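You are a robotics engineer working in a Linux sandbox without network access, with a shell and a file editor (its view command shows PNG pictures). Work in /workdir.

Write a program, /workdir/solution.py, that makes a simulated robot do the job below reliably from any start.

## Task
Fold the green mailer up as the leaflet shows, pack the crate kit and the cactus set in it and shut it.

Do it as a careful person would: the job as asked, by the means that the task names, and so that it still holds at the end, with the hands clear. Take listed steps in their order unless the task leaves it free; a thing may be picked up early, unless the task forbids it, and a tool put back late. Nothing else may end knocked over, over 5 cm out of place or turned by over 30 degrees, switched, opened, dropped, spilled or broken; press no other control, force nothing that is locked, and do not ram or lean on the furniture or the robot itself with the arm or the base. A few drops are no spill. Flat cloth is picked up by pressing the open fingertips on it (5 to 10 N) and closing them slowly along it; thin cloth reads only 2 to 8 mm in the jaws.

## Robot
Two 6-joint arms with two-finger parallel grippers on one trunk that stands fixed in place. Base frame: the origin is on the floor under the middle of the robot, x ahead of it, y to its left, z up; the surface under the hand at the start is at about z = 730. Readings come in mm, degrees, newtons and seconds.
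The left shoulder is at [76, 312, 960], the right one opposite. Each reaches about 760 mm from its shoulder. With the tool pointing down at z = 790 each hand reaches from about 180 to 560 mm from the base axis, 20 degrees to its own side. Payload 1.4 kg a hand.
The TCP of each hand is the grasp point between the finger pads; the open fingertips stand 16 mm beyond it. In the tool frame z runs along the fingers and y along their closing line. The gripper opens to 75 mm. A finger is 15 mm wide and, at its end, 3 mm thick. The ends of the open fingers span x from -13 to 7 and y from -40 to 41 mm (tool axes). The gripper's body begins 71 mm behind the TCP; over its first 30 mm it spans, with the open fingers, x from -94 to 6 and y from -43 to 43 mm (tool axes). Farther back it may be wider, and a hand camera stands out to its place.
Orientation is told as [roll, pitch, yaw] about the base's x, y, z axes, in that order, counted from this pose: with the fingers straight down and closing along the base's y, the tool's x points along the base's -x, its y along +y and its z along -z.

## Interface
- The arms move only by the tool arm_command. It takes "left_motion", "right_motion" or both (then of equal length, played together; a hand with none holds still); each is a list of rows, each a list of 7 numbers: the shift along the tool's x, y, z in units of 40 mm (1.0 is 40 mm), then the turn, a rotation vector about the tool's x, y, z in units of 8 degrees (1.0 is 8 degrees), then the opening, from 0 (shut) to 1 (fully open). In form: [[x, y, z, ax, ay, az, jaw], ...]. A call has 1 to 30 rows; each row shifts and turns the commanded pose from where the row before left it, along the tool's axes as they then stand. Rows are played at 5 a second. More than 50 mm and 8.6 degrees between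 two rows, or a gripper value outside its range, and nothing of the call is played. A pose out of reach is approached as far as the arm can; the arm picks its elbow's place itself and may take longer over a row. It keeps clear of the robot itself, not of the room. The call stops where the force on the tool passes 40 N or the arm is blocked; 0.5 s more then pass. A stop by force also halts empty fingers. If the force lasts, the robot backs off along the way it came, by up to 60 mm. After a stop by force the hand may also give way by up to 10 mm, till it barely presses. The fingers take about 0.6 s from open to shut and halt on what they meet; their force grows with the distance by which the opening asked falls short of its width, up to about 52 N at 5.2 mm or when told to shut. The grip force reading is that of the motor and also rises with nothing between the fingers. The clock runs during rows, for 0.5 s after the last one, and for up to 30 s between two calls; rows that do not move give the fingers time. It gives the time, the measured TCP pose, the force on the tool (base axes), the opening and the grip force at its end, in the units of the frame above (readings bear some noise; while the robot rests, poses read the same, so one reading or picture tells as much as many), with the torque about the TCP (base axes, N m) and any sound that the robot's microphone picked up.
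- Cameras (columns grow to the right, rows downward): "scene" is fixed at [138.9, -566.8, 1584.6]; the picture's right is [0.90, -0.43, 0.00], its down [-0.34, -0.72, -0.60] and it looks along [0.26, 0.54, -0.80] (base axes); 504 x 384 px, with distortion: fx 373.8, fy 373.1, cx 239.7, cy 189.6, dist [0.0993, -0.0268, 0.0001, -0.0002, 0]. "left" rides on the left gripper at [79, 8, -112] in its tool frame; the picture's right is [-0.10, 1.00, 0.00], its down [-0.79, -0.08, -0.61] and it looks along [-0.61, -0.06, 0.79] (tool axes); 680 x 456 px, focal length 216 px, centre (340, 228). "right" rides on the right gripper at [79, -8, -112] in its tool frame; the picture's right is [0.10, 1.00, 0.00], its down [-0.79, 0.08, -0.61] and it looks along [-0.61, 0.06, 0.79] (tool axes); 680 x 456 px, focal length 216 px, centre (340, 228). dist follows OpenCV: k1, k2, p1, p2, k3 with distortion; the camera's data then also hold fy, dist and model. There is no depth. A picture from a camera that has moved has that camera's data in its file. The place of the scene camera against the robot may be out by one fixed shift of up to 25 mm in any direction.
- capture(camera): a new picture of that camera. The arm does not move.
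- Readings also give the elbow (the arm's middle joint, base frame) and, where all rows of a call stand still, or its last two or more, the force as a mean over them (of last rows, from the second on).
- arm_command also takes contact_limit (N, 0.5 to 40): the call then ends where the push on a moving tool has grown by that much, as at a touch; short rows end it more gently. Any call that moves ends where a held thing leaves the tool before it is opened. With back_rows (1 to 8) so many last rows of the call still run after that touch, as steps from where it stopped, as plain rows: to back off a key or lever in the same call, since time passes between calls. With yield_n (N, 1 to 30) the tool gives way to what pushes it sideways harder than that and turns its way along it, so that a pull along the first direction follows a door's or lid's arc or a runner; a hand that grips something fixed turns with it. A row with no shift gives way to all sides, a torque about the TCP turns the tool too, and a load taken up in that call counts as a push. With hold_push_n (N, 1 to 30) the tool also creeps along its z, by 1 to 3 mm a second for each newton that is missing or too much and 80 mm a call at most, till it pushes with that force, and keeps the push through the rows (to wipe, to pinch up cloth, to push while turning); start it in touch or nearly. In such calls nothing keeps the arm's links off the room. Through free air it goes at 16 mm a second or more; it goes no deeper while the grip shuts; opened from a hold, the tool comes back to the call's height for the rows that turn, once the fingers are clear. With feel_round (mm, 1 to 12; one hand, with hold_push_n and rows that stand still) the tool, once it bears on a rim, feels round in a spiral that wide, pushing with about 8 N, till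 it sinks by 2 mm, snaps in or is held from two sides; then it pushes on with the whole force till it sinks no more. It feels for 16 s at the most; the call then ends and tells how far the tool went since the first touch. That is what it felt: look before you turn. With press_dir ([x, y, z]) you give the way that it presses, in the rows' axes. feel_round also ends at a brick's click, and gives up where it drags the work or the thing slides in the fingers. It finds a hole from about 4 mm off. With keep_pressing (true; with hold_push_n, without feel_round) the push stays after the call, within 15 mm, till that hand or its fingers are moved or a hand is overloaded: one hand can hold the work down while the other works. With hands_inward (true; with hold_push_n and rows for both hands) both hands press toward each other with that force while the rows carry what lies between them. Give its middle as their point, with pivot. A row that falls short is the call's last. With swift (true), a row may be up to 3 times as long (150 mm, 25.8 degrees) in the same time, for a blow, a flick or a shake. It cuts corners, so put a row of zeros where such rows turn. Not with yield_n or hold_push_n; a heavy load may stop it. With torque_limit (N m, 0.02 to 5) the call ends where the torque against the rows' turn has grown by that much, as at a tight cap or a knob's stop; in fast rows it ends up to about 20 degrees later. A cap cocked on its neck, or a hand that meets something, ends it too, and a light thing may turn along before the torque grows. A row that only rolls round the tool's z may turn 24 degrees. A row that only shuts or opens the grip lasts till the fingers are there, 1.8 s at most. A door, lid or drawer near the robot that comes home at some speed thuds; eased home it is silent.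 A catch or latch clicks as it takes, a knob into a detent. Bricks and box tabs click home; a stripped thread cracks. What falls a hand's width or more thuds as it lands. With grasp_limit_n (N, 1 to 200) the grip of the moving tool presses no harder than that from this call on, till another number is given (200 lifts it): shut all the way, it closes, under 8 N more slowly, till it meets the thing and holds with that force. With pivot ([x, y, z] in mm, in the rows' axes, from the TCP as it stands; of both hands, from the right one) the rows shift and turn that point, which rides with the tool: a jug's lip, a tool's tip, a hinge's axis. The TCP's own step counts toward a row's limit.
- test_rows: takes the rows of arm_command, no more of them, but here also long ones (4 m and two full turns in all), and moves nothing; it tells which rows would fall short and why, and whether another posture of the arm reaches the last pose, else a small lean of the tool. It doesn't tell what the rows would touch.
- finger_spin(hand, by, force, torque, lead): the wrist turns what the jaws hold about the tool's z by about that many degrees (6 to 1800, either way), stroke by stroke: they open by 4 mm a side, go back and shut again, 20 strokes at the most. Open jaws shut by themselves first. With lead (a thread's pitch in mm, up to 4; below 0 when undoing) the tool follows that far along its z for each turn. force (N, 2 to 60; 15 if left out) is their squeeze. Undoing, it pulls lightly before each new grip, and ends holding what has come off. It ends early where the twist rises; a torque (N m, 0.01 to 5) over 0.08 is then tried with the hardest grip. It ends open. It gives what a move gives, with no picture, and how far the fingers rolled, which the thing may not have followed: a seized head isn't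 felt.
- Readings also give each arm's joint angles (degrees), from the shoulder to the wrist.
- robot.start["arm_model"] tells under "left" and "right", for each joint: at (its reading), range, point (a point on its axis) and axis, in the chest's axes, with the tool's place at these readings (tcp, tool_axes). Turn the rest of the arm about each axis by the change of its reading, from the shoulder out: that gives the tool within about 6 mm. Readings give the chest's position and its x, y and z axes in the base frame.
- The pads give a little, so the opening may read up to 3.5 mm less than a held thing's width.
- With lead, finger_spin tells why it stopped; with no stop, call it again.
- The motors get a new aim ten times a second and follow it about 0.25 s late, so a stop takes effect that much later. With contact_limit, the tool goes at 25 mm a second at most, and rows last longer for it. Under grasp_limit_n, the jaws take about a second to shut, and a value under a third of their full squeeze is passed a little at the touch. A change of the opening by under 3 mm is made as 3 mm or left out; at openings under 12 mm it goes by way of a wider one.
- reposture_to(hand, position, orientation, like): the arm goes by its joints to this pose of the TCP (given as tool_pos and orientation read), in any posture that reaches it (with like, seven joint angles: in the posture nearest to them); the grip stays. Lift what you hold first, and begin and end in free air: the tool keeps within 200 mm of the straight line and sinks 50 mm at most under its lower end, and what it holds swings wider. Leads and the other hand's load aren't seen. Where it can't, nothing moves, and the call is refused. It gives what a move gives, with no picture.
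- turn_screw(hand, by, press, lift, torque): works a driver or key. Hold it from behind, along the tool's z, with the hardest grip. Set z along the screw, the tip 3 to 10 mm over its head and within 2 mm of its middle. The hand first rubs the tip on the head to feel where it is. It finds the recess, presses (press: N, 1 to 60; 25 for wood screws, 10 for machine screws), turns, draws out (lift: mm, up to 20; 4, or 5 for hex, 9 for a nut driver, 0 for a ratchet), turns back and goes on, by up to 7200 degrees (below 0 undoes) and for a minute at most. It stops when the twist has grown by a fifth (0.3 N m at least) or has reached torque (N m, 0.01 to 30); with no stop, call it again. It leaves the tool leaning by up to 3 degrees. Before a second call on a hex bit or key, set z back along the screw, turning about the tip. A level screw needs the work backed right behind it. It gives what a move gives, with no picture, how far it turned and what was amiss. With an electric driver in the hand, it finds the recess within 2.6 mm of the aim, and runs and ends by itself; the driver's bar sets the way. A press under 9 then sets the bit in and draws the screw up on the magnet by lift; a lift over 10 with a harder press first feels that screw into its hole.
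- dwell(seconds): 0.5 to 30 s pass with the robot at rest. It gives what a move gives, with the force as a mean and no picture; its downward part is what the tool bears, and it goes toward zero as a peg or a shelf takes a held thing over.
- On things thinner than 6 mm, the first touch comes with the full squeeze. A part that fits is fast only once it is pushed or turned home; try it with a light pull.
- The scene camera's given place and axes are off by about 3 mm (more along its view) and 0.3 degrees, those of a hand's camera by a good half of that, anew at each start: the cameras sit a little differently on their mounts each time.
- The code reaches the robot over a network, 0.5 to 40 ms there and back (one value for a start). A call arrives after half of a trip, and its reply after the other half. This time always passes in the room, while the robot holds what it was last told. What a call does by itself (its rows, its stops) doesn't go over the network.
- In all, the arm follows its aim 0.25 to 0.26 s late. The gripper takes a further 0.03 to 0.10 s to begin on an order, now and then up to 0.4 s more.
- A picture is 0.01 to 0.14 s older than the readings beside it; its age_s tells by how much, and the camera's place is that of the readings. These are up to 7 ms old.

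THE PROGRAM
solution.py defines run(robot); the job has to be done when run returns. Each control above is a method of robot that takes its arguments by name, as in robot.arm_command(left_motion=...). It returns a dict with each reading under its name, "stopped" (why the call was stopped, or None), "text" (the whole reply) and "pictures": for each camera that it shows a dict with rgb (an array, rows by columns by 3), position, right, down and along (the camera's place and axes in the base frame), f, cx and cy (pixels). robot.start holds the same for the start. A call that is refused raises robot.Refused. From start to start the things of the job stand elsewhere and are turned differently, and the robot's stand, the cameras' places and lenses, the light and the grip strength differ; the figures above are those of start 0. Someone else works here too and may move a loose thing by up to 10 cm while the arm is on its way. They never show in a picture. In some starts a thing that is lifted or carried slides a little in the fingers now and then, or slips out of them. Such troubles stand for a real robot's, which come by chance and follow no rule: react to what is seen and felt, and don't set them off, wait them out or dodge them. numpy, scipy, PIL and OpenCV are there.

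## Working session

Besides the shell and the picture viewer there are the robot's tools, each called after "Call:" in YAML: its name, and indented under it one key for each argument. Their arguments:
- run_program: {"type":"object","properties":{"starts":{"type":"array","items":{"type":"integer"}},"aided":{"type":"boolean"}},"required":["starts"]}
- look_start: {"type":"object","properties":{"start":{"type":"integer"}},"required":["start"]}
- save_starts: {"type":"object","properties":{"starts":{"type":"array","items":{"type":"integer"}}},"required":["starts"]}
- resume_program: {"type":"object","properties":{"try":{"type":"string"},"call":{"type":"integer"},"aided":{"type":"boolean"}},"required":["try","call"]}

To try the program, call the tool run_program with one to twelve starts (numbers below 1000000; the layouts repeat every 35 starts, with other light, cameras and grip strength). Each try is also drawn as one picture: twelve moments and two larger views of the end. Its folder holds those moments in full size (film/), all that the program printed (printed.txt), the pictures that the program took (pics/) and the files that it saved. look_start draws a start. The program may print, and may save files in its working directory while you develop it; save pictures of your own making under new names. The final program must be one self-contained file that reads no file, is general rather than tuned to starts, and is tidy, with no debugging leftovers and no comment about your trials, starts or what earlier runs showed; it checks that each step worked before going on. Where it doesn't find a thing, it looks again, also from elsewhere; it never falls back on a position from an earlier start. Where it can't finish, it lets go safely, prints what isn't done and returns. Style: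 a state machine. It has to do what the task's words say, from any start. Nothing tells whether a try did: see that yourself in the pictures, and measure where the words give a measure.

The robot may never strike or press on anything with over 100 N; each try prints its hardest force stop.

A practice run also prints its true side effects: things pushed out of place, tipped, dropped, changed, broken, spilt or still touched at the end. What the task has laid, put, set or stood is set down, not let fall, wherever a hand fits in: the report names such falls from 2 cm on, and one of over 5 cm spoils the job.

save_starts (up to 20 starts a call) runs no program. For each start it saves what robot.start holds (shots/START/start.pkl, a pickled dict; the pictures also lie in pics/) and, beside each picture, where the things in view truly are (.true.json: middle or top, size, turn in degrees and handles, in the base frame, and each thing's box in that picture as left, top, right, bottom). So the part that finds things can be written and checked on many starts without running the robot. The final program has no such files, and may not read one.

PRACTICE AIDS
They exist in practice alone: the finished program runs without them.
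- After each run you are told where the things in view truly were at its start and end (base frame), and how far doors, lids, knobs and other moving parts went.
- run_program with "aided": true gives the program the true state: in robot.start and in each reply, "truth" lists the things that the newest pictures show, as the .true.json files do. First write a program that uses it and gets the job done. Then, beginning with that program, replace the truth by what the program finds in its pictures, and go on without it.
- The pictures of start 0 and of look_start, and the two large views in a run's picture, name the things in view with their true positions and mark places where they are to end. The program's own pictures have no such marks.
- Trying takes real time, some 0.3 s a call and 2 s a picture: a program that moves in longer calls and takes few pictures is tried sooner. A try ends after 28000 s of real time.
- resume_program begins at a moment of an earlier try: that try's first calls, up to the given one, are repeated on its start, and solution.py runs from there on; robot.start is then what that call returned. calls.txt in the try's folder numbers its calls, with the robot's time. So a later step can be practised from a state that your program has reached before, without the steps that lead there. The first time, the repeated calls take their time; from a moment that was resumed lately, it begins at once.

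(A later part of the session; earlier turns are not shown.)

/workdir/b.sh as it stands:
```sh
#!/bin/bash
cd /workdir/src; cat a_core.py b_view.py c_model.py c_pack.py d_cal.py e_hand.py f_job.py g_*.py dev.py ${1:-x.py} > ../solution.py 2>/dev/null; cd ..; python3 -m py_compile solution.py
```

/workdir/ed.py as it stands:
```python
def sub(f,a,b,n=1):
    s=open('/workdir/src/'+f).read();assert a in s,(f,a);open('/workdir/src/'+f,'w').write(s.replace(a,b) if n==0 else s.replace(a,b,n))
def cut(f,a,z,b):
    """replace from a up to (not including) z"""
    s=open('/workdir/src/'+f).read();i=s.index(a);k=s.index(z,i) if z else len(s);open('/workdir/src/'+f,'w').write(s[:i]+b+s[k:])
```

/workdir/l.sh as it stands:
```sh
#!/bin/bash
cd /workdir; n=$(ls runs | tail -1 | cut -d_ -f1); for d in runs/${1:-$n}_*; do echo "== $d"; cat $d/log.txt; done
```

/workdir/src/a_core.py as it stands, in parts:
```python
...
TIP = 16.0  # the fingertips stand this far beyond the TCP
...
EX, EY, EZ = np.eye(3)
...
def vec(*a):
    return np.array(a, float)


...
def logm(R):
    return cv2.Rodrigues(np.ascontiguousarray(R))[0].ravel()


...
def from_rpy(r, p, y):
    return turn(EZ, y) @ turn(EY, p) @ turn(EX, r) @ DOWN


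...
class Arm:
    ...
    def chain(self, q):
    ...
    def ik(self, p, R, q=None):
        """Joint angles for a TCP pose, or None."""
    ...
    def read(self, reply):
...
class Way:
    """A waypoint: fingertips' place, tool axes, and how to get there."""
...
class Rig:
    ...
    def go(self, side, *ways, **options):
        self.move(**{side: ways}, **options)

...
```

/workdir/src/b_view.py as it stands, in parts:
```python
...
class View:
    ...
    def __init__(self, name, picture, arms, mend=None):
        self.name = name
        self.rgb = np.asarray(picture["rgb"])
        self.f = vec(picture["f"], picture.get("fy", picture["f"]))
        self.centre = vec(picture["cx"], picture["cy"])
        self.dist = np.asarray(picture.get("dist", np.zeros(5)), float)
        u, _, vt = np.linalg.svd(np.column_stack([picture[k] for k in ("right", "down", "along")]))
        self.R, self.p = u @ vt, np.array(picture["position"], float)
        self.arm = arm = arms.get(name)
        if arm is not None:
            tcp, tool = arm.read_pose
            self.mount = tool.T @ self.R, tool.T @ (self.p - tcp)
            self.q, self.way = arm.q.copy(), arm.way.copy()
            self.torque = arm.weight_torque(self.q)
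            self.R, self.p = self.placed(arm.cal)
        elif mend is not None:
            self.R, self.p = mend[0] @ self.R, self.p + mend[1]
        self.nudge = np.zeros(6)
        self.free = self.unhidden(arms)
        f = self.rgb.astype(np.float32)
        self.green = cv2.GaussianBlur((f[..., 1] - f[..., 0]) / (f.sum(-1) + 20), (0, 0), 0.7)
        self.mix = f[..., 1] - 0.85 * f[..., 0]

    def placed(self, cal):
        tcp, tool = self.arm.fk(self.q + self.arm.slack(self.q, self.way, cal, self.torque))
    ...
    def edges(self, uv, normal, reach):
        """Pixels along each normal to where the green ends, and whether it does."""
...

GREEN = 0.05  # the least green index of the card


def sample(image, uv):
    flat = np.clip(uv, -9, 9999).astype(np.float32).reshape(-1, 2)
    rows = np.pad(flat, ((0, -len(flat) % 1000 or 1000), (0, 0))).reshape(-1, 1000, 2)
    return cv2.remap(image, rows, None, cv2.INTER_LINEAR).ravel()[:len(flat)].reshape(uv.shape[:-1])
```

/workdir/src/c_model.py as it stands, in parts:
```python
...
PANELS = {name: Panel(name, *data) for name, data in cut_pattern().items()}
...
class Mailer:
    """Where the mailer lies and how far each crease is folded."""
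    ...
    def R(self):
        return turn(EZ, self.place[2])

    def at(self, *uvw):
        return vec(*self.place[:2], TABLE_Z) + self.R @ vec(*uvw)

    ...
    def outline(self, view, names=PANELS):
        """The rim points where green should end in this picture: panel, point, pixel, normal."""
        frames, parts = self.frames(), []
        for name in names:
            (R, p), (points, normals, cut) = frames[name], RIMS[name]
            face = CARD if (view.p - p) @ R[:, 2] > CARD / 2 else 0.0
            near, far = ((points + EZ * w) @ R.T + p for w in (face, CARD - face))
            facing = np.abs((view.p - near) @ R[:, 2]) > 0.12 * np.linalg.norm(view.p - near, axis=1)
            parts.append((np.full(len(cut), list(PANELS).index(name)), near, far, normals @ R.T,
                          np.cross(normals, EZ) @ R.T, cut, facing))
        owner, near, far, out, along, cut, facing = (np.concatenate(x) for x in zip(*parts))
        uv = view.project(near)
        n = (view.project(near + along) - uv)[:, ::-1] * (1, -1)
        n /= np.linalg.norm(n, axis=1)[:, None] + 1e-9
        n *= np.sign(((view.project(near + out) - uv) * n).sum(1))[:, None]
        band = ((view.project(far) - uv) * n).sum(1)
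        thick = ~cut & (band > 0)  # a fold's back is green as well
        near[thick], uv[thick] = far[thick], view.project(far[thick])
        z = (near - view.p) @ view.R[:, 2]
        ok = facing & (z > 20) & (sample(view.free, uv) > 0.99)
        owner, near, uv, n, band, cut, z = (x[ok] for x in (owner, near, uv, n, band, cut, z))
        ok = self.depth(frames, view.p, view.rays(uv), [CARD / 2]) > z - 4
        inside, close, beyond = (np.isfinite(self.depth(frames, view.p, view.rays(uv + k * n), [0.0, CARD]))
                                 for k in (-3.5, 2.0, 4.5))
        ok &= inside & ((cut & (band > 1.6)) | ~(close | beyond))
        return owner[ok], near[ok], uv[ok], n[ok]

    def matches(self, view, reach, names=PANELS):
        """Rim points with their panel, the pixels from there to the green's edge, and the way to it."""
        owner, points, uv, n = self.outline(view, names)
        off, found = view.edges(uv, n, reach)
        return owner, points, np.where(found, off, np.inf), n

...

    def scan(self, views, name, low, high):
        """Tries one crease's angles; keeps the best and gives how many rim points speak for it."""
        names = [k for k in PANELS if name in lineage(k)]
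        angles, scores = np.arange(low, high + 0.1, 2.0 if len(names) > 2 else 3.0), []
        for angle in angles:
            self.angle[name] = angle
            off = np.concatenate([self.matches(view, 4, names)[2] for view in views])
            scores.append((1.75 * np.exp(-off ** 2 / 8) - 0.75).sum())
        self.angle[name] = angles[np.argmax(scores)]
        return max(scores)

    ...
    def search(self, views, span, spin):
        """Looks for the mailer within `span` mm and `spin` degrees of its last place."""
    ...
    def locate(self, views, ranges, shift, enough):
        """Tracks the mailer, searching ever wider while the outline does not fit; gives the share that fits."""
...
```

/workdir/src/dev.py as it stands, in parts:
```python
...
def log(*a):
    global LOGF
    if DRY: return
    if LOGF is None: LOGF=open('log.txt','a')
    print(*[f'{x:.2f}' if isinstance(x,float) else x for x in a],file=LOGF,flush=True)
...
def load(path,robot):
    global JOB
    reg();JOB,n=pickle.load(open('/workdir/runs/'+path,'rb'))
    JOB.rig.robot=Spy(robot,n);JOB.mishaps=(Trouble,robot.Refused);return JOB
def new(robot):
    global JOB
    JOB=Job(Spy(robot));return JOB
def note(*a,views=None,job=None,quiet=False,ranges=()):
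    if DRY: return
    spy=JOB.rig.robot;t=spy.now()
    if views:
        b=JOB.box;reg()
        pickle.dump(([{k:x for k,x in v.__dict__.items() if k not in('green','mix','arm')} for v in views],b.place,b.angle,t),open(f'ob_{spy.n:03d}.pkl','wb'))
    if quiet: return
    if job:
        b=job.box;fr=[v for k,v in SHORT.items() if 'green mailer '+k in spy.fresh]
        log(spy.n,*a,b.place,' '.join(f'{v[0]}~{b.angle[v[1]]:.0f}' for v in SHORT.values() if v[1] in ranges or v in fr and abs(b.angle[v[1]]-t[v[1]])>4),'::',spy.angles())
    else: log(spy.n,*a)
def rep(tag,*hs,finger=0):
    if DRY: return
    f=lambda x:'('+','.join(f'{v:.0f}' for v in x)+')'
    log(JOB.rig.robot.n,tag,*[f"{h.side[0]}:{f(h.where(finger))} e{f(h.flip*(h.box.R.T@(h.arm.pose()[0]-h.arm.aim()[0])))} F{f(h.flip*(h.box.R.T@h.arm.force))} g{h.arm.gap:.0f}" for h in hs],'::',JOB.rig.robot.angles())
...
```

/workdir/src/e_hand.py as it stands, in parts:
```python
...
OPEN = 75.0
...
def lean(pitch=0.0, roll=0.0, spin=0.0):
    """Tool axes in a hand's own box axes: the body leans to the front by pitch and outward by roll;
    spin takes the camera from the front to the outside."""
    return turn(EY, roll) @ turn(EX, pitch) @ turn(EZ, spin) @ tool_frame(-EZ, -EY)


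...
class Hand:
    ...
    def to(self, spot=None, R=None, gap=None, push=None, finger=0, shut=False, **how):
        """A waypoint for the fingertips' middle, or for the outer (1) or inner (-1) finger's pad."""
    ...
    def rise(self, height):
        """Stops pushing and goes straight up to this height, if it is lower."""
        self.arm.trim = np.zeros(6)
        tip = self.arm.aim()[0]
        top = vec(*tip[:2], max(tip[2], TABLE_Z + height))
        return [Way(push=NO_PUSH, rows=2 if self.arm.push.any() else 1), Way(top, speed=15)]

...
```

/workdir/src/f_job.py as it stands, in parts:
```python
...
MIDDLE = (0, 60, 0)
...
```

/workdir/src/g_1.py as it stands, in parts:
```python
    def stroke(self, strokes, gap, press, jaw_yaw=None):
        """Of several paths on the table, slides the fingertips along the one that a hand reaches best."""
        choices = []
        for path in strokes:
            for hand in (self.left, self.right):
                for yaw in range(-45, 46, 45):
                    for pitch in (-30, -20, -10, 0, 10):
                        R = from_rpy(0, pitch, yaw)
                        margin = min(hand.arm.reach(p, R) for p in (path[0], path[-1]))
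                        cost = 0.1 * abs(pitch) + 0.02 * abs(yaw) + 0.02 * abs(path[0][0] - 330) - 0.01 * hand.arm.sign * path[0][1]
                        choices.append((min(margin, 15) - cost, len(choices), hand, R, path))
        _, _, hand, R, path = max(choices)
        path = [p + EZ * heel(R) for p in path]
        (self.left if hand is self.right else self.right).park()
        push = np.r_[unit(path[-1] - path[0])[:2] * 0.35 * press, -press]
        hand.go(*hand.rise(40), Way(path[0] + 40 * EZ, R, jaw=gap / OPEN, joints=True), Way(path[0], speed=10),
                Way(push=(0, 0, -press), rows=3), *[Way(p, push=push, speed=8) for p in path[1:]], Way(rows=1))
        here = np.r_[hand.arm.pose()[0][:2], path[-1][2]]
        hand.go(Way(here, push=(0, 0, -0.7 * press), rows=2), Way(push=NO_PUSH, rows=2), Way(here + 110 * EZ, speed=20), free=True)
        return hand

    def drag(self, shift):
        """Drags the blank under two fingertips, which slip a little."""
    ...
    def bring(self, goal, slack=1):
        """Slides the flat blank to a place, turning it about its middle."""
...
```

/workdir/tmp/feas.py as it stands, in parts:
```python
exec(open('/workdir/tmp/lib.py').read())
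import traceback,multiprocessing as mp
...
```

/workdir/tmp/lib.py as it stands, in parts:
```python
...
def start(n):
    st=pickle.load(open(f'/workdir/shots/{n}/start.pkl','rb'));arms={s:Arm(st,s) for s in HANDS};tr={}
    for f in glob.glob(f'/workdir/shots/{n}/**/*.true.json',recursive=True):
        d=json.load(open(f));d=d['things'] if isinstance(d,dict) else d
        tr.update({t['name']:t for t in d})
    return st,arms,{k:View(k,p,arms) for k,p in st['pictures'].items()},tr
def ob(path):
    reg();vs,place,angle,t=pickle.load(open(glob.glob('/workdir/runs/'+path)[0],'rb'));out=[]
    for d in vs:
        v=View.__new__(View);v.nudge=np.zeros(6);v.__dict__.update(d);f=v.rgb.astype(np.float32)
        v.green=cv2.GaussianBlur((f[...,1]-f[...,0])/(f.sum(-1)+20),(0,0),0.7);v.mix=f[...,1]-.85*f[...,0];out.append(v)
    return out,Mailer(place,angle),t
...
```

View /workdir/tmp/a.png

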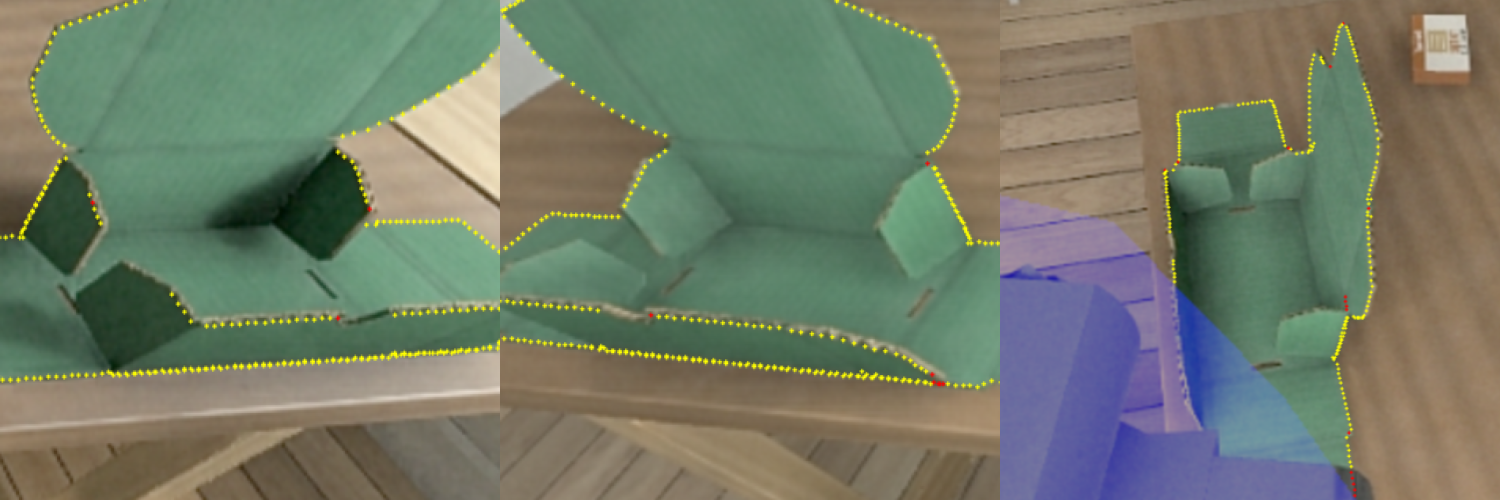

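```bash
cd /workdir && python3 - <<'E'
from ed import *
sub('c_model.py','''        """The rim points where green should end in this picture: panel, point, pixel, normal."""''',
'''        """The rim points that this picture shows: panel, point, pixel, normal, and whether green should end there."""''')
sub('c_model.py','''        ok &= inside & ((cut & (band > 1.6)) | ~(close | beyond))
        return owner[ok], near[ok], uv[ok], n[ok]
''','''        ends = (cut & (band > 1.6)) | ~(close | beyond)
        ok &= inside & (ends | cut)
        return owner[ok], near[ok], uv[ok], n[ok], ends[ok]
''')
sub('c_model.py','''        owner, points, uv, n = self.outline(view, names)
        off, found''','''        *rim, ends = self.outline(view, names)
        owner, points, uv, n = (x[ends] for x in rim)
        off, found''')
sub('c_model.py','''            off = np.concatenate([self.matches(view, 4, names)[2] for view in views])
            scores.append((1.75 * np.exp(-off ** 2 / 8) - 0.75).sum())
''','''            scores.append(sum(self.support(view, names) for view in views))
''')
sub('c_model.py','''    def scan(self, views''','''    def support(self, view, names):
        """How many rim points of these panels lie on an edge in the picture, less those that do not."""
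        _, _, uv, n, ends = self.outline(view, names)
        off, found = view.edges(uv[ends], n[ends], 4)
        return (1.75 * found * np.exp(-off ** 2 / 8) - 0.75).sum() + (1.5 * view.contrast(uv[~ends], n[~ends]) - 0.6).sum()

    def scan(self, views''')
sub('b_view.py','''        self.mix = f[..., 1] - 0.85 * f[..., 0]
''','''        self.mix = f[..., 1] - 0.85 * f[..., 0]
        self.shade = cv2.GaussianBlur(np.log(f.sum(-1) + 30), (0, 0), 0.7)
''')
sub('b_view.py','''

GREEN = 0.05''','''
    def contrast(self, uv, normal):
        """From 0 to 1: how plainly card stands out against card at these pixels, by its shade or its cut edge."""
        line = uv[:, None] + np.arange(-3, 3.1)[None, :, None] * normal[:, None]
        shade, green = sample(self.shade, line), sample(self.green, line)
        step = np.abs(shade[:, 3:] - shade[:, :-3])[:, 1:-1].max(1)
        dip = np.minimum(green[:, 0], green[:, -1]) - green[:, 2:-1].min(1)
        return np.clip(np.maximum(step / 0.08, dip / 0.025) - 0.3, 0, 1)


GREEN = 0.05''')
sub('dev.py',"('green','mix','arm')","('green','mix','arm','shade')")
s=open('tmp/lib.py').read().replace("out.append(v)","v.shade=cv2.GaussianBlur(np.log(f.sum(-1)+30),(0,0),.7);out.append(v)");open('tmp/lib.py','w').write(s)
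E
./b.sh; cat > tmp/ears.py <<'E'
exec(open('/workdir/tmp/lib.py').read())
import os
n=0;bad=0
for p in sorted(glob.glob('/workdir/runs/07[23]*/ob_*.pkl')):
    if os.path.getsize(p)<2.5e6: continue
    vs,m,t=ob(p[14:])
    if len(vs)<3 or t.get('back',0)<60: continue
    m.angle.update(t);sh=m.locate(vs,{},10,0.7);o=[]
    for e in ('right back ear','left back ear','left front ear','right front ear'):
        a=m.angle[e];names=[e];A=np.arange(-10,116,3.);S=[]
        for x in A: m.angle[e]=x;S.append(sum(m.support(v,names) for v in vs))
        S=np.array(S);b=A[S.argmax()];m.angle[e]=a
        o.append(f"{a:.0f}>{b:.0f}({S.max():.0f}/{S[abs(A-b)>15].max():.0f}){'!!' if abs(a-b)>6 else ''}")
    print(p[18:],f'{sh:.2f}',*o)
E
python3 tmp/ears.py
```

```text
start35/ob_107.pkl 0.94 -1>-1(73/6) -1>-1(67/5) -1>-1(44/5) -1>-1(47/6)
start35/ob_130.pkl 0.93 103>104(101/21) -1>-1(62/0) -1>-1(40/10) -1>-1(40/7)
start35/ob_154.pkl 0.94 103>104(100/18) 103>95(80/38)!! -1>-1(44/10) -1>-1(40/7)
start72/ob_169.pkl 0.96 -1>-1(55/-13) -1>-1(44/-13) -1>-1(56/31) -1>-1(48/3)
start72/ob_190.pkl 0.97 99>101(100/40) -1>-1(46/-12) -1>-1(59/27) -1>-1(49/4)
start72/ob_211.pkl 0.97 98>98(100/25) 92>89(91/40) -1>-1(64/27) -1>-1(49/5)
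start72/ob_225.pkl 0.97 98>101(100/39) 92>89(91/28) -1>-1(59/25) -1>-1(49/3)
start72/ob_249.pkl 0.97 98>101(102/39) 92>89(94/42) 87>83(78/42) -1>-1(50/1)
start72/ob_276.pkl 0.98 98>101(101/35) 92>89(93/29) 87>92(76/53) -1>-1(49/1)
start72/ob_302.pkl 0.97 98>101(102/37) 91>89(95/32) 87>86(77/45) -1>-1(48/2)
start72/ob_328.pkl 0.98 98>101(106/34) 91>89(94/36) 88>83(79/47) -1>-1(47/4)
start75/ob_227.pkl 0.97 -1>-1(56/-8) -1>-1(58/1) -1>-1(48/7) -1>-1(45/-0)
start75/ob_250.pkl 0.97 74>74(87/40) -1>-1(53/-6) -1>-1(47/4) -1>-1(41/1)
start75/ob_271.pkl 0.97 76>74(88/36) -1>-1(61/-5) -1>-1(50/11) -1>-1(41/-0)
start75/ob_286.pkl 0.97 76>74(84/35) -1>-1(54/-11) -0>-1(52/7) -1>-1(43/2)
start75/ob_301.pkl 0.97 76>74(82/37) -1>-1(58/-3) -0>-1(50/10) -0>-1(43/2)
start79/ob_117.pkl 0.95 -1>-1(53/-7) -1>-1(80/-6) -1>-1(45/21) -1>-1(37/1)
start79/ob_138.pkl 0.95 91>95(93/49) -1>-1(73/-1) -1>-1(41/20) -1>-1(42/4)
start79/ob_161.pkl 0.96 91>95(94/46) 101>101(103/39) -1>-1(50/18) -1>-1(41/7)
start79/ob_186.pkl 0.94 91>92(94/55) 101>98(104/32) 88>86(90/56) -1>-1(25/2)
start79/ob_210.pkl 0.95 91>92(95/49) 101>98(105/31) 88>83(90/65) 86>89(79/55)
start79/ob_235.pkl 0.96 91>95(94/41) 101>101(103/41) 88>89(90/57) 86>89(85/51)
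start79/ob_245.pkl 0.92 91>92(95/50) 101>101(99/36) 88>86(85/46) 86>89(83/59)
start79/ob_278.pkl 0.82 89>95(53/35) 101>98(96/30) 88>83(71/31) 90>113(31/21)!!
start79/ob_308.pkl 0.82 90>98(48/22)!! 101>98(95/34) 88>89(65/29) 89>113(46/27)!!
start79/ob_324.pkl 0.92 89>92(48/36) 101>98(101/42) 88>89(85/44) 90>113(32/27)!!
start79/ob_354.pkl 0.93 90>95(44/29) 101>98(101/41) 88>89(85/50) 89>113(31/25)!!
start97/ob_227.pkl 0.95 -1>-1(65/-8) -1>-1(64/-4) -1>-1(49/8) -1>-1(46/6)
start97/ob_248.pkl 0.95 91>92(87/51) -1>-1(58/-2) -1>-1(52/7) -1>-1(48/6)
start97/ob_269.pkl 0.95 91>89(88/58) 89>86(64/27) -1>-1(50/7) -1>-1(45/8)
start97/ob_293.pkl 0.95 91>92(91/42) 89>86(63/27) 87>86(52/18) -1>-1(36/8)
start97/ob_318.pkl 0.94 91>92(88/40) 89>86(67/25) 87>89(51/20) -1>-1(37/9)
start97/ob_333.pkl 0.97 91>95(94/50) 89>86(76/34) 87>86(45/18) -1>-1(49/6)
start97/ob_356.pkl 0.96 91>95(107/47) 89>86(93/42) 87>89(46/24) -1>-1(50/9)
start97/ob_368.pkl 0.98 91>92(94/48) 89>86(74/26) 87>86(47/24) -1>-1(48/7)
start97/ob_396.pkl 0.98 91>92(92/45) 89>86(71/28) 87>83(48/25) -1>-1(48/5)
```

```bash
cd /workdir && python3 - <<'E'
from ed import *
sub('g_1.py','''        hand.go(*hand.rise(40), Way(path[0] + 40 * EZ, R, jaw=gap / OPEN, joints=True), Way(path[0], speed=10),
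                Way(push=(0, 0, -press), rows=3), *[Way(p, push=push, speed=8) for p in path[1:]], Way(rows=1))
''','''        hand.go(*hand.rise(40), Way(path[0] + 40 * EZ, R, jaw=gap / OPEN, joints=True), Way(path[0], speed=10),
                Way(push=(0, 0, -press), rows=3))
        note("R", R[:, 2] * 100, R[:, 1] * 100, path[0], hand.arm.lag.ravel())
        rep("down", hand)
        hand.go(*[Way(p, push=push, speed=8) for p in path[1:]], Way(rows=1))
        rep("slid", hand)
''')
E
cat > src/x.py <<'E'
@guard
def run(robot):
    j=load('073_start97/ck_s2.pkl',robot)
    n=[0];old=j.swing
    def sw(s):
        n[0]+=1
        if n[0]>3: raise ValueError
        return old(s)
    j.swing=sw
    j.bring(j.flat_place)
E
./b.sh
```

```text
(no output)
```

Call:
resume_program:
  try: "runs/073_start97"
  call: 51
  aided: true

```text
start 97: the program ran to its end; ended at 123 s after 16 calls; force stops 0; side effects: none; picture: runs/074_start97/film.png
truly, at the start (base frame, mm): green mailer middle [484.0, -73.0, 731.0], turned -99.0 degrees; crate kit middle [679.0, 102.0, 738.0], turned -72.0 degrees; green mailer inside top [488.0, -74.0, 733.0], turned -99.0 degrees; cactus set middle [666.0, -272.0, 738.0], turned 115.0 degrees; green mailer right front ear middle [393.0, -161.0, 731.0], turned to -0.0 degrees (shut 90.0, open 0.0); green mailer right inner wall middle [456.0, -247.0, 731.0], turned to -0.0 degrees (shut 90.0, open 0.0); green mailer right wall top middle [461.0, -216.0, 731.0], turned to -0.0 degrees (shut 90.0, open 0.0); green mailer right outer wall middle [466.0, -184.0, 731.0], turned to -0.0 degrees (shut 90.0, open 0.0); green mailer front wall middle [408.0, -61.0, 731.0], turned to 0.0 degrees (shut 90.0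, open 0.0); green mailer right back ear middle [543.0, -185.0, 731.0], turned to 0.0 degrees (shut 90.0, open 0.0); green mailer back wall middle [561.0, -86.0, 731.0], turned to -0.0 degrees (shut 90.0, open 0.0); green mailer left front ear middle [425.0, 39.0, 731.0], turned to -0.0 degrees (shut 90.0, open 0.0); green mailer right lid wing middle [620.0, -190.0, 731.0], turned to 0.0 degrees (shut 90.0, open 0.0); green mailer left outer wall middle [502.0, 38.0, 731.0], turned to -0.0 degrees (shut 90.0, open 0.0); green mailer lid middle [635.0, -98.0, 731.0], turned to -0.0 degrees (shut 90.0, open 0.0); green mailer left back ear middle [575.0, 14.0, 731.0], turned to 0.0 degrees (shut 90.0, open 0.0)
truly, at the end (base frame, mm): green mailer middle [413.0, 4.0, 732.0], turned -92.0 degrees; crate kit middle [681.0, 107.0, 738.0], turned -70.0 degrees; green mailer inside top [417.0, 4.0, 733.0], turned -92.0 degrees; cactus set middle [666.0, -272.0, 738.0], turned 115.0 degrees; green mailer back wall middle [491.0, 2.0, 732.0], turned to 0.0 degrees (shut 90.0, open 0.0); green mailer front wall middle [336.0, 7.0, 732.0], turned to 0.2 degrees (shut 90.0, open 0.0); green mailer left outer wall middle [416.0, 117.0, 732.0], turned to 0.1 degrees (shut 90.0, open 0.0); green mailer right outer wall middle [410.0, -108.0, 732.0], turned to 0.1 degrees (shut 90.0, open 0.0); green mailer left back ear middle [492.0, 103.0, 732.0], turned to 0.4 degrees (shut 90.0, open 0.0); green mailer left front ear middle [340.0, 108.0, 732.0], turned to 0.0 degrees (shut 90.0, open 0.0); green mailer right back ear middle [486.0, -99.0, 732.0], turned to 0.0 degrees (shut 90.0, open 0.0); green mailer right front ear middle [334.0, -94.0, 732.0], turned to 0.3 degrees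 (shut 90.0, open 0.0); green mailer left wall top middle [417.0, 149.0, 732.0], turned to 0.1 degrees (shut 90.0, open 0.0); green mailer right wall top middle [409.0, -140.0, 732.0], turned to -0.1 degrees (shut 90.0, open 0.0); green mailer lid middle [567.0, 0.0, 732.0], turned to -0.0 degrees (shut 90.0, open 0.0); green mailer left inner wall middle [418.0, 181.0, 732.0], turned to -0.0 degrees (shut 90.0, open 0.0)
truly, parts that move: green mailer right front ear turns from 90 (shut) to 0 (open) degrees: -0 at the start, -0 to 0.3 on the way, 0.3 at the end; green mailer right inner wall turns from 90 (shut) to 0 (open) degrees: -0 at the start, -0 to 0.1 on the way, 0.1 at the end; green mailer right wall top turns from 90 (shut) to 0 (open) degrees: -0 at the start, -0.1 to 0.1 on the way, -0.1 at the end; green mailer right outer wall turns from 90 (shut) to 0 (open) degrees: -0 at the start, -0 to 0.4 on the way, 0.1 at the end; green mailer front wall turns from 90 (shut) to 0 (open) degrees: 0 at the start, 0 to 0.2 on the way, 0.2 at the end; green mailer right back ear turns from 90 (shut) to 0 (open) degrees: 0 at the start, 0 to 0 on the way, 0 at the end; green mailer back wall turns from 90 (shut) to 0 (open) degrees: -0 at the start, -0.1 to 0.1 on the way, 0 at the end; green mailer left front ear turns from 90 (shut) to 0 (open) degrees: -0 at the start, -0 to -0 on the way, 0 at the end
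```

```bash
cd /workdir && ./l.sh | cut -c1-190
```

```text
== runs/074_start97
52 R [   0.    0. -100.] [  0. 100.   0.] [ 495.7 -100.9  733. ] [-0.4 -0.5 -0.6 -0.2 -0.4 -0.4  0.2  0.4  0.4  0.2  0.3  0.2]
52 down r:(13,27,0) e(-2,-2,-4) F(-3,5,13) g69 ::  |484,-73,-99
53 slid r:(-46,-40,0) e(-2,2,-1) F(0,5,12) g69 ::  |438,-18,-99
55 moved 1.00 [429.8 -24.5 -99.9]  ::  |438,-18,-99
56 R [   0.    0. -100.] [  0. 100.   0.] [449.  -35.8 733. ] [-0.4 -0.5 -0.6 -0.2 -0.4 -0.4  0.1  0.4  0.4  0.1  0.3  0.3]
56 down r:(6,20,1) e(1,-1,-4) F(0,1,12) g69 ::  |438,-18,-99
57 slid r:(-24,-19,1) e(-2,3,-0) F(1,6,10) g69 ::  |413,7,-98
59 moved 1.00 [403.8   1.1 -99.3]  ::  |413,7,-98
60 R [   0.    0. -100.] [  0. 100.   0.] [ 313.7 -164.1  730. ] [-0.4 -0.5 -0.4 -0.2 -0.4 -0.4  0.1  0.4  0.4  0.2  0.3  0.3]
60 down r:(177,-61,-0) e(1,-1,-1) F(1,-0,5) g0 ::  |413,7,-98
61 slid r:(195,-15,-0) e(0,-6,0) F(1,-3,4) g0 ::  |428,1,-91
63 moved 1.00 [416.5  -7.  -92.9]  ::  |428,1,-91
64 R [   0.    0. -100.] [  0. 100.   0.] [432.4 -10.2 733. ] [-0.4 -0.6 -0.3 -0.2 -0.4 -0.4  0.2  0.4  0.4  0.   0.3  0.3]
64 down r:(-0,15,1) e(-1,-3,-4) F(-0,-2,13) g70 ::  |428,1,-91
65 slid r:(-8,-8,1) e(-1,1,-0) F(-1,7,11) g71 ::  |413,4,-92
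67 moved 1.00 [403.6  -1.9 -92.9]  ::  |413,4,-92
```

```bash
cd /workdir && for s in 83 84 81; do echo == $s; sed -n '/^CK s1/,$p' runs/073_start$s/log.txt | cut -c1-170 | head -32; done; tail -3 runs/073_start81/calls.txt | cut -c1-300
```

```text
== 83
CK s1 clear the way call 42 t 64 21:15 cpu 6
44 pack crat [0.81, 0.77] [510.7  72.2 298.7] [519.0, 83.0, 738.0] -59.00
47 pack cact [0.8, 0.51] [ 501.  -320.6  135.3] [518.0, -307.0, 738.0] 137.00
CK s2 slide the blank into place call 48 t 77 21:16 cpu 8
52 moved 0.99 [421.  -28.  132.7]  ::  |428,-16,134
MISHAP the right hand cannot reach [438.  20. 843.] ['bring', 'drag', 'stroke']
CK r57 RETRY the right hand cannot reach [438.  20. 843.] call 57 t 102 21:16 cpu 8
60 seen lrs 0.90 [436.4  31.6 126.1]  ::  |442,43,128
64 moved 1.00 [394.9   9.8 147. ]  ::  |404,21,149
69 moved 0.90 [407.9  38.5 141.6]  ::  |413,47,143
74 moved 0.99 [416.5  39.1 139.5]  ::  |423,51,142
   # 75 ["left hand out of reach, approached as far as the arm can: row 29 (row 29: the arm would meet the robot's body; short by 4.0 mm and 0.0 degrees)"]
MISHAP a move was cut short: row 29 (row 29: the arm would meet the robot's body; short by 4.0 mm and 0.0 degrees) ['bring', 'swing', 'stroke']
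CK r87 RETRY a move was cut short: row 29 (row 29: the arm would meet the robot's body; short by 4.0 mm and 0.0 degrees) call 87 t 167 21:18 cpu 11
90 seen lrs 0.92 [399.7  17.4 154.2]  ::  |406,27,156
MISHAP the right hand cannot reach [416.  32. 843.] ['bring', 'drag', 'stroke']
CK r96 RETRY the right hand cannot reach [416.  32. 843.] call 96 t 184 21:19 cpu 11
99 seen lrs 0.91 [412.9  51.5 144.1]  ::  |418,62,146
   # 100 ["left hand out of reach, approached as far as the arm can: row 27 (row 27: the arm would meet the robot's body; short by 5.0 mm and 0.0 degrees)"]
MISHAP a move was cut short: row 27 (row 27: the arm would meet the robot's body; short by 5.0 mm and 0.0 degrees) ['bring', 'swing', 'stroke']
CK r111 RETRY a move was cut short: row 27 (row 27: the arm would meet the robot's body; short by 5.0 mm and 0.0 degrees) call 111 t 204 21:20 cpu 12
GAVE UP
== 84
CK s1 clear the way call 42 t 65 21:15 cpu 6
44 pack crat [0.82, 0.76] [664.6 184.6 103.9] [666.0, 205.0, 738.0] -74.00
47 pack cact [0.84, 0.53] [ 661.1 -163.1   87.6] [659.0, -141.0, 738.0] 91.00
CK s2 slide the blank into place call 48 t 78 21:15 cpu 8
MISHAP the right hand cannot reach [497. -33. 843.] ['bring', 'drag', 'stroke']
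CK r55 RETRY the right hand cannot reach [497. -33. 843.] call 55 t 95 21:16 cpu 8
58 seen lrs 0.95 [506.3 -29.2  66.8]  ::  |497,-14,69
62 moved 0.98 [477.7   2.9  63.5]  ::  |469,16,65
67 moved 0.56 [485.4  -5.6  63.7]  ::  |483,-3,66
MISHAP the blank is not where it was slid to ['<lambda>', 'bring']
CK r75 RETRY the blank is not where it was slid to call 75 t 135 21:17 cpu 10
78 seen lrs 0.97 [492.7 -17.9  64.4]  ::  |483,-3,66
82 moved 0.98 [462.   -2.2  46.8]  ::  |452,11,48
MISHAP the left hand cannot reach [467. -23. 844.] ['bring', 'drag', 'stroke']
CK r90 RETRY the left hand cannot reach [467. -23. 844.] call 90 t 168 21:18 cpu 11
93 seen lrs 0.93 [488.7 -35.3  46.5]  ::  |479,-21,48
97 moved 1.00 [450.4 -16.3  23.4]  ::  |440,-1,25
100 moved 0.98 [468.  -45.   23.7]  ::  |457,-29,25
   # 102 ["right hand out of reach, approached as far as the arm can: row 8 (row 8: the arm would meet the robot's body; short by 6.0 mm and 0.0 degrees)"]
MISHAP a move was cut short: row 8 (row 8: the arm would meet the robot's body; short by 6.0 mm and 0.0 degrees) ['bring', 'swing', 'stroke']
CK r113 RETRY a move was cut short: row 8 (row 8: the arm would meet the robot's body; short by 6.0 mm and 0.0 degrees) call 113 t 213 21:20 cpu 13
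GAVE UP
== 81
CK s1 clear the way call 42 t 64 21:15 cpu 6
44 pack crat [0.84, 0.73] [500.1 173.4  68.9] [509.0, 171.0, 738.0] 69.00
47 pack cact [0.79, 0.49] [ 417.5 -197.4  145.4] [426.0, -194.0, 738.0] 145.00
49 pack cact [0.79, 0.49] [ 418.2 -197.3  145.8] [426.0, -194.0, 738.0] 145.00
51 pack cact [0.82, 0.53] [ 417.9 -197.6  149.1] [426.0, -194.0, 738.0] 145.00
53 gripped r:(129,230,5) e(1,-1,-2) F(-1,-0,2) g55 ::  |293,33,-122
CK s2 slide the blank into place call 57 t 98 21:16 cpu 8
61 moved 0.98 [ 332.1   30.6 -121.3]  ::  |338,32,-122
65 moved 1.00 [ 304.9   27.  -104.7]  ::  |310,28,-105
68 moved 1.00 [ 328.5   16.3 -102.6]  ::  |334,18,-103
71 moved 1.00 [317.   12.8 -96.2]  ::  |323,14,-96
74 moved 1.00 [316.7  12.5 -95.8]  ::  |322,14,-96
77 moved 1.00 [315.9  12.4 -95.5]  ::  |322,14,-96
80 moved 1.00 [315.7  12.3 -95.3]  ::  |321,14,-95
83 moved 1.00 [314.8  11.8 -95.1]  ::  |321,13,-95
86 moved 1.00 [314.2  11.1 -94.8]  ::  |321,13,-95
89 moved 0.99 [314.7  11.1 -94.6]  ::  |320,13,-95
92 moved 1.00 [313.3  11.2 -94.6]  ::  |320,13,-95
95 moved 0.99 [313.3  10.8 -94.3]  ::  |320,13,-94
98 moved 1.00 [313.   10.3 -94.2]  ::  |319,13,-94
101 moved 1.00 [312.9  10.5 -94. ]  ::  |319,13,-94
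104 moved 1.00 [312.7  10.2 -93.9]  ::  |319,12,-94
107 moved 0.99 [312.2   9.9 -93.8]  ::  |319,12,-94
110 moved 1.00 [311.9   9.9 -93.6]  ::  |318,12,-94
113 moved 1.00 [311.9   9.9 -93.6]  ::  |318,12,-94
116 moved 1.00 [311.6  10.  -93.5]  ::  |318,12,-94
119 moved 1.00 [311.5   9.8 -93.3]  ::  |318,12,-93
122 moved 1.00 [310.8  10.1 -93.2]  ::  |317,12,-93
125 moved 1.00 [334.1  -0.9 -90.8]  ::  |340,1,-91
CK s3 fold the front wall call 125 t 270 21:22 cpu 21
128 seen r 0.91 [333.8  -0.8 -91.2]  ::  |340,1,-91
   # 131 ["right hand out of reach, approached as far as the arm can: row 5 (row 5: the arm would meet the robot's body; short by 11.0 mm and 2.0 degrees)"]
221 393.3 s arm_command
222 394.8 s arm_command
223 398.6 s arm_command
```

```bash
cd /workdir && cat > src/x.py <<'E'
@guard
def run(robot):
    j=new(robot);h=j.right;a=h.arm;out=[]
    j.box.place=vec(400,0,-90)
    Rs=[from_rpy(0,p,y) for p in (-30,-10,10) for y in (-45,0,45)]+[h.to(vec(0,0,0),R).R for R in (lean(0,25,90),lean(8,28,90),lean(0,40,90),lean(28,10),lean(38))]
    for y in (-220,-140,-70,0,60):
      for z in (735,850):
        for k,R in enumerate(Rs):
            p0,R0=a.read_pose;p=vec(420,y,z)-TIP*R[:,2]
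            rows=[[*(R0.T@(p-p0)/40),*(np.degrees(logm(R0.T@R))/8),1]]+[[*(R.T@vec(-10,0,0)/40),0,0,0,1]]*29
            t=robot.test_rows(right_motion=[[float(x) for x in r] for r in rows])['text']
            out.append((y,z,k,R,t))
    pickle.dump(out,open('probe.pkl','wb'))
    log(out[0][4][:600]);log(out[70][4][:600])
E
./b.sh
```

```text
(no output)
```

Call:
run_program:
  starts: [11]

```text
start 11: the program ran to its end; ended at 0 s after 140 calls; force stops 0; side effects: none; picture: runs/075_start11/film.png
truly, at the start (base frame, mm): green mailer middle [293.0, 33.0, 731.0], turned -122.0 degrees; crate kit middle [509.0, 171.0, 738.0], turned 69.0 degrees; green mailer inside top [297.0, 31.0, 733.0], turned -122.0 degrees; cactus set middle [426.0, -194.0, 738.0], turned 145.0 degrees; stair tread middle [318.0, -570.0, 772.0], turned -180.0 degrees; stair tread middle [221.0, -570.0, 772.0], turned -180.0 degrees; newel post middle [420.0, -542.0, 769.0], turned 180.0 degrees; pole sleeve middle [470.0, -542.0, 763.0], turned 180.0 degrees; stair tread middle [318.0, -662.0, 772.0], turned -180.0 degrees; stair tread middle [221.0, -662.0, 772.0], turned -180.0 degrees; glazed roof panel middle [68.0, -560.0, 738.0], turned 180.0 degrees; tiled stair base middle [470.0, -675.0, 839.0], turned 180.0 degrees; green mailer left front ear middle [281.0, 158.0, 731.0], turned to -0.0 degrees (shut 90.0, open 0.0); green mailer left inner wall middle [385.0, 183.0, 731.0], turned to -0.0 degrees (shut 90.0, open 0.0); green mailer left wall top middle [369.0, 156.0, 731.0], turned to -0.0 degrees (shut 90.0, open 0.0); green mailer right inner wall middle [201.0, -118.0, 731.0], turned to -0.0 degrees (shut 90.0, open 0.0)
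truly, at the end (base frame, mm): green mailer middle [293.0, 33.0, 731.0], turned -122.0 degrees; crate kit middle [509.0, 171.0, 738.0], turned 69.0 degrees; green mailer inside top [297.0, 31.0, 733.0], turned -122.0 degrees; cactus set middle [426.0, -194.0, 738.0], turned 145.0 degrees; stair tread middle [318.0, -570.0, 772.0], turned -180.0 degrees; stair tread middle [221.0, -570.0, 772.0], turned -180.0 degrees; newel post middle [420.0, -542.0, 769.0], turned 180.0 degrees; pole sleeve middle [470.0, -542.0, 763.0], turned 180.0 degrees; stair tread middle [318.0, -662.0, 772.0], turned -180.0 degrees; stair tread middle [221.0, -662.0, 772.0], turned -180.0 degrees; glazed roof panel middle [68.0, -560.0, 738.0], turned 180.0 degrees; tiled stair base middle [470.0, -675.0, 839.0], turned 180.0 degrees; green mailer left front ear middle [281.0, 158.0, 731.0], turned to -0.0 degrees (shut 90.0, open 0.0); green mailer left inner wall middle [385.0, 183.0, 731.0], turned to -0.0 degrees (shut 90.0, open 0.0); green mailer left wall top middle [369.0, 156.0, 731.0], turned to -0.0 degrees (shut 90.0, open 0.0); green mailer right inner wall middle [201.0, -118.0, 731.0], turned to -0.0 degrees (shut 90.0, open 0.0)
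truly, parts that move: green mailer left front ear turns from 90 (shut) to 0 (open) degrees: -0 at the start, -0 to -0 on the way, -0 at the end; green mailer left inner wall turns from 90 (shut) to 0 (open) degrees: -0 at the start, -0 to -0 on the way, -0 at the end; green mailer left wall top turns from 90 (shut) to 0 (open) degrees: -0 at the start, -0 to -0 on the way, -0 at the end; green mailer right inner wall turns from 90 (shut) to 0 (open) degrees: -0 at the start, -0 to -0 on the way, -0 at the end
```

```bash
cd /workdir && ./l.sh | cut -c1-700
```

```text
== runs/075_start11
right hand would fall short: row 15, 16, 17, 18, 19, 20, 21, 22, 23, 24, 25, 26, 27, 28, 29, 30 (row 15: the arm would meet the robot's body; short by 9.0 mm and 0.0 degrees; no clear posture reaches the last pose from here)
right hand would fall short: row 24, 25, 26, 27, 28, 29, 30 (row 24: the arm would meet the robot's body; short by 12.0 mm and 0.0 degrees; no clear posture reaches the last pose from here)
```

```bash
cd /workdir && cat > tmp/body.py <<'E'
exec(open('/workdir/tmp/lib.py').read())
out=pickle.load(open('/workdir/runs/075_start11/probe.pkl','rb'))
st,arms,_,_=start(11);a=arms['right'];D=[]
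for y,z,k,R,t in out:
    m=re.search(r'\(row (\d+): ([^;]*); short by ([\d.]+)',t)
    if not m: print(y,z,k,t[:80]);continue
    n=int(m[1]);x=420-10*(n-1)+float(m[3])
    if 'body' not in m[2] or n==1: continue
    q=a.ik(vec(x,y,z)-TIP*R[:,2],R)
    if q is None: continue
    p,Rr,pts,ax=a.chain(q);D.append((y,z,k,x,p,Rr,pts))
pickle.dump(D,open('tmp/body.pkl','wb'))
for y in (-220,-140,-70,0,60):
    for z in (735,850): print(y,z,' '.join(f'{k}:{x:.0f}' for yy,zz,k,x,*_ in D if yy==y and zz==z))
for y,z,k,x,p,R,pts in D:
    if y in(0,-140) and z==735: print(y,k,round(x),'wrist',pts[3].round(),pts[4].round(),'cam',(p+R@vec(79,-8,-112)).round(),'elb',pts[2].round())
E
python3 tmp/body.py
```

```text
-220 735 0:289 1:322 2:275 3:267 4:289 5:253 6:205 7:168 8:206 9:228 10:238 11:228 12:320 13:328
-220 850 0:202 1:178 2:220 3:201 4:190 5:209 6:198 7:170 8:198 9:206 10:210 11:208 12:251 13:250
-140 735 0:288 1:322 2:277 3:266 4:288 5:254 6:205 7:160 8:205 9:228 10:238 11:228 12:320 13:328
-140 850 0:202 1:177 2:205 3:200 4:172 5:200 6:199 7:170 8:199 9:206 10:210 11:208 12:179 13:179
-70 735 0:290 1:323 2:276 3:267 4:289 5:254 6:205 7:161 8:205 9:228 10:238 11:228 12:320 13:327
-70 850 0:202 1:178 2:202 3:200 4:171 5:200 6:199 7:170 9:206 10:210 11:208 12:179 13:181
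0 735 0:290 1:323 2:277 3:266 4:288 5:254 6:205 7:161 9:228 10:238 11:228 12:320 13:328
0 850 1:177 2:202 3:200 4:172 5:200 6:199 9:206 10:210 11:208 12:180 13:180
60 735 0:289 1:322 2:276 3:266 4:289 5:254 6:205 9:228 10:239 11:228 12:319 13:328
60 850 1:178 2:203 3:200 4:171 5:200 6:199 9:206 10:210 11:208 12:179 13:181
-140 0 288 wrist [ 251. -102.  989.] [278. -74. 914.] cam [189. -52. 806.] elb [ 153. -204. 1198.]
-140 1 322 wrist [ 245. -159.  982.] [ 298. -118.  931.] cam [ 190. -148.  806.] elb [ 152. -230. 1206.]
-140 2 277 wrist [ 209. -198.  979.] [ 268. -158.  934.] cam [ 189. -239.  806.] elb [ 134. -249. 1215.]
-140 3 266 wrist [ 272. -150.  996.] [ 306. -125.  923.] cam [190. -75. 847.] elb [ 157. -232. 1205.]
-140 4 288 wrist [ 291. -146.  995.] [ 332. -118.  928.] cam [ 188. -148.  847.] elb [ 168. -228. 1200.]
-140 5 254 wrist [ 252. -140.  995.] [ 292. -107.  929.] cam [ 189. -216.  847.] elb [ 147. -228. 1207.]
-140 6 205 wrist [ 261. -191.  981.] [ 293. -174.  905.] cam [ 160. -106.  875.] elb [ 162. -245. 1206.]
-140 7 160 wrist [ 242. -134.  980.] [ 264. -114.  902.] cam [ 104. -148.  875.] elb [ 153. -215. 1202.]
-140 8 205 wrist [267. -78. 980.] [284. -58. 900.] cam [ 171. -185.  875.] elb [ 167. -185. 1185.]
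-140 9 228 wrist [ 212. -189.  990.] [ 259. -155.  929.] cam [ 236. -266.  818.] elb [ 124. -254. 1217.]
-140 10 238 wrist [ 188. -204.  983.] [ 242. -164.  931.] cam [ 228. -270.  811.] elb [ 118. -257. 1219.]
-140 11 228 wrist [ 206. -234.  973.] [ 262. -208.  916.] cam [ 236. -283.  782.] elb [ 141. -263. 1215.]
-140 12 320 wrist [ 243. -190.  979.] [ 303. -154.  933.] cam [ 190. -161.  808.] elb [ 154. -244. 1208.]
-140 13 328 wrist [ 221. -164.  969.] [ 276. -118.  926.] cam [ 187. -148.  787.] elb [ 152. -223. 1204.]
0 0 290 wrist [258.  47. 988.] [272.  71. 909.] cam [191.  88. 806.] elb [ 162. -122. 1148.]
0 1 323 wrist [257. -19. 985.] [292.  31. 927.] cam [191.  -8. 806.] elb [ 161. -157. 1173.]
0 2 277 wrist [219. -68. 979.] [259.  -9. 934.] cam [189. -99. 806.] elb [ 142. -180. 1192.]
0 3 266 wrist [275.  -7. 996.] [298.  24. 921.] cam [190.  65. 847.] elb [ 167. -154. 1169.]
0 4 288 wrist [295.  -6. 996.] [324.  31. 926.] cam [188.  -8. 847.] elb [ 177. -153. 1164.]
0 5 254 wrist [255.  -2. 995.] [284.  41. 929.] cam [189. -76. 847.] elb [ 157. -152. 1172.]
0 6 205 wrist [257. -54. 981.] [283. -22. 908.] cam [160.  34. 875.] elb [ 162. -173. 1182.]
0 7 161 wrist [239.   6. 981.] [256.  34. 903.] cam [105.  -8. 875.] elb [ 153. -141. 1167.]
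0 9 228 wrist [213. -60. 988.] [248.  -6. 933.] cam [ 236. -126.  818.] elb [ 136. -181. 1195.]
0 10 238 wrist [195. -76. 980.] [231. -16. 934.] cam [ 228. -130.  811.] elb [ 129. -185. 1198.]
0 11 228 wrist [ 203. -116.  965.] [248. -57. 925.] cam [ 236. -143.  782.] elb [ 143. -193. 1197.]
0 12 320 wrist [254. -56. 981.] [296.  -4. 931.] cam [190. -21. 808.] elb [ 160. -174. 1183.]
0 13 328 wrist [235. -24. 974.] [270.  31. 921.] cam [187.  -8. 787.] elb [ 153. -153. 1175.]
```

```bash
cd /workdir && sed -n '/^CK s3/,$p' runs/073_start81/log.txt | cut -c1-150 | grep -v "^CK\|MISH" | head -20; cat tmp/top.py; python3 - <<'E'
exec(open('/workdir/tmp/lib.py').read())
o=[]
for n in range(35):
    tr=start(n)[3];m=tr.get('green mailer')
    if m: 
        b=Mailer((*m['centre'][:2],m['yaw']));P=np.vstack([np.pad(p.corners,((0,0),(0,1)))@b.R.T+b.at(0,0,0) for p in PANELS.values()])
        o.append(f"{n}:{b.at(*MIDDLE)[0]:.0f}[{P[:,0].min():.0f},{P[:,0].max():.0f}]{m['yaw']:.0f}")
    other=[k for k in tr if not k.startswith('green') and 'stair' not in k]
print(' '.join(o));print(other)
E
python3 tmp/top.py 11 1 6 19
```

```text
128 seen r 0.91 [333.8  -0.8 -91.2]  ::  |340,1,-91
   # 131 ["right hand out of reach, approached as far as the arm can: row 5 (row 5: the arm would meet the robot's body; short by 11.0 mm and 2.0 degr
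   # 132 ["right hand out of reach, approached as far as the arm can: row 1 (row 1: the arm would meet the robot's body; short by 4.0 mm and 0.0 degre
140 seen lrs 0.95 [325.3  -9.2 -90.1] F~-0 ::  |331,-9,-90
   # 141 ["right hand out of reach, approached as far as the arm can: row 16 (row 16: the arm would meet the robot's body; short by 3.0 mm and 1.0 deg
   # 142 ["right hand out of reach, approached as far as the arm can: row 1 (row 1: the arm would meet the robot's body; short by 5.0 mm and 1.0 degre
150 seen lrs 0.93 [324.9  -9.4 -90.1] F~-0 ::  |331,-9,-90
152 seen r 0.90 [324.1  -9.7 -90.2]  ::  |331,-9,-90
   # 157 ["right hand out of reach, approached as far as the arm can: row 5 (row 5: the arm would meet the robot's body; short by 23.0 mm and 4.0 degr
166 seen lrs 0.94 [322.7 -12.3 -89.7] F~0 ::  |328,-12,-90
168 seen r 0.85 [320.6 -12.2 -89.8]  ::  |328,-12,-90
   # 169 ["right hand out of reach, approached as far as the arm can: row 3 (row 3: the arm would meet the robot's body; short by 5.0 mm and 1.0 degre
178 seen lrs 0.94 [322.6 -12.3 -89.8] F~-0 ::  |328,-12,-90
180 seen r 0.92 [321.2 -12.4 -89.8]  ::  |328,-12,-90
   # 185 ["right hand out of reach, approached as far as the arm can: row 4 (row 4: the arm would meet the robot's body; short by 12.0 mm and 2.0 degr
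194 seen lrs 0.94 [322.2 -13.  -89.7] F~0 ::  |328,-12,-90
196 seen r 0.87 [320.5 -12.6 -89.7]  ::  |328,-12,-90
   # 201 ["right hand out of reach, approached as far as the arm can: row 3 (row 3: the arm would meet the robot's body; short by 16.0 mm and 3.0 degr
210 seen lrs 0.92 [326.2  -8.5 -89.7] F~-0 ::  |332,-8,-90
212 seen r 0.89 [324.6  -8.8 -89.7]  ::  |332,-8,-90
exec(open('/workdir/tmp/lib.py').read())
ims=[]
for n in map(int,sys.argv[1:]):
    st,arms,vs,tr=start(n);v=vs['scene']
    X,Y=np.meshgrid(np.arange(850,100,-2.5),np.arange(500,-500,-2.5),indexing='ij')
    uv=v.project(np.stack([X,Y,0*X+730],-1)).astype(np.float32)
    im=cv2.remap(v.rgb[...,::-1].copy(),uv[...,0],uv[...,1],cv2.INTER_LINEAR);im=(255*(im/255.)**.7).astype(np.uint8)
    for x in range(200,801,100): cv2.line(im,(0,int((850-x)/2.5)),(400,int((850-x)/2.5)),(0,255,255),1) if x in(300,400) else cv2.line(im,(0,int((850-x)/2.5)),(30,int((850-x)/2.5)),(0,255,255),1)
    cv2.putText(im,str(n),(35,18),0,.6,(0,0,255),2);ims.append(im)
mont(ims,4)
0:457[277,655]-102 1:410[209,599]-125 2:497[308,694]-115 3:509[335,705]-84 4:504[314,698]-61 5:464[273,657]-120 6:503[329,699]-96 7:502[329,698]-95 8:451[277,647]-84 9:500[305,691]-58 10:501[314,699]-71 11:344[149,535]-122 12:459[269,655]-117 13:357[180,573]134 14:437[240,626]68 15:487[312,683]-83 16:469[287,667]-76 17:399[218,598]-77 18:499[323,697]-99 19:358[182,556]-99 20:500[316,698]-106 21:475[288,673]-109 22:399[209,595]-64 23:484[318,676]-90 24:415[222,608]-121 25:482[303,680]-101 26:396[221,592]-97 27:543[367,741]-99 28:405[221,603]-106 29:449[267,647]-104 30:378[187,572]-118 31:531[348,729]-75 32:467[284,665]-105 33:451[264,649]-110 34:424[234,618]-61
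['crate kit', 'cactus set']
```

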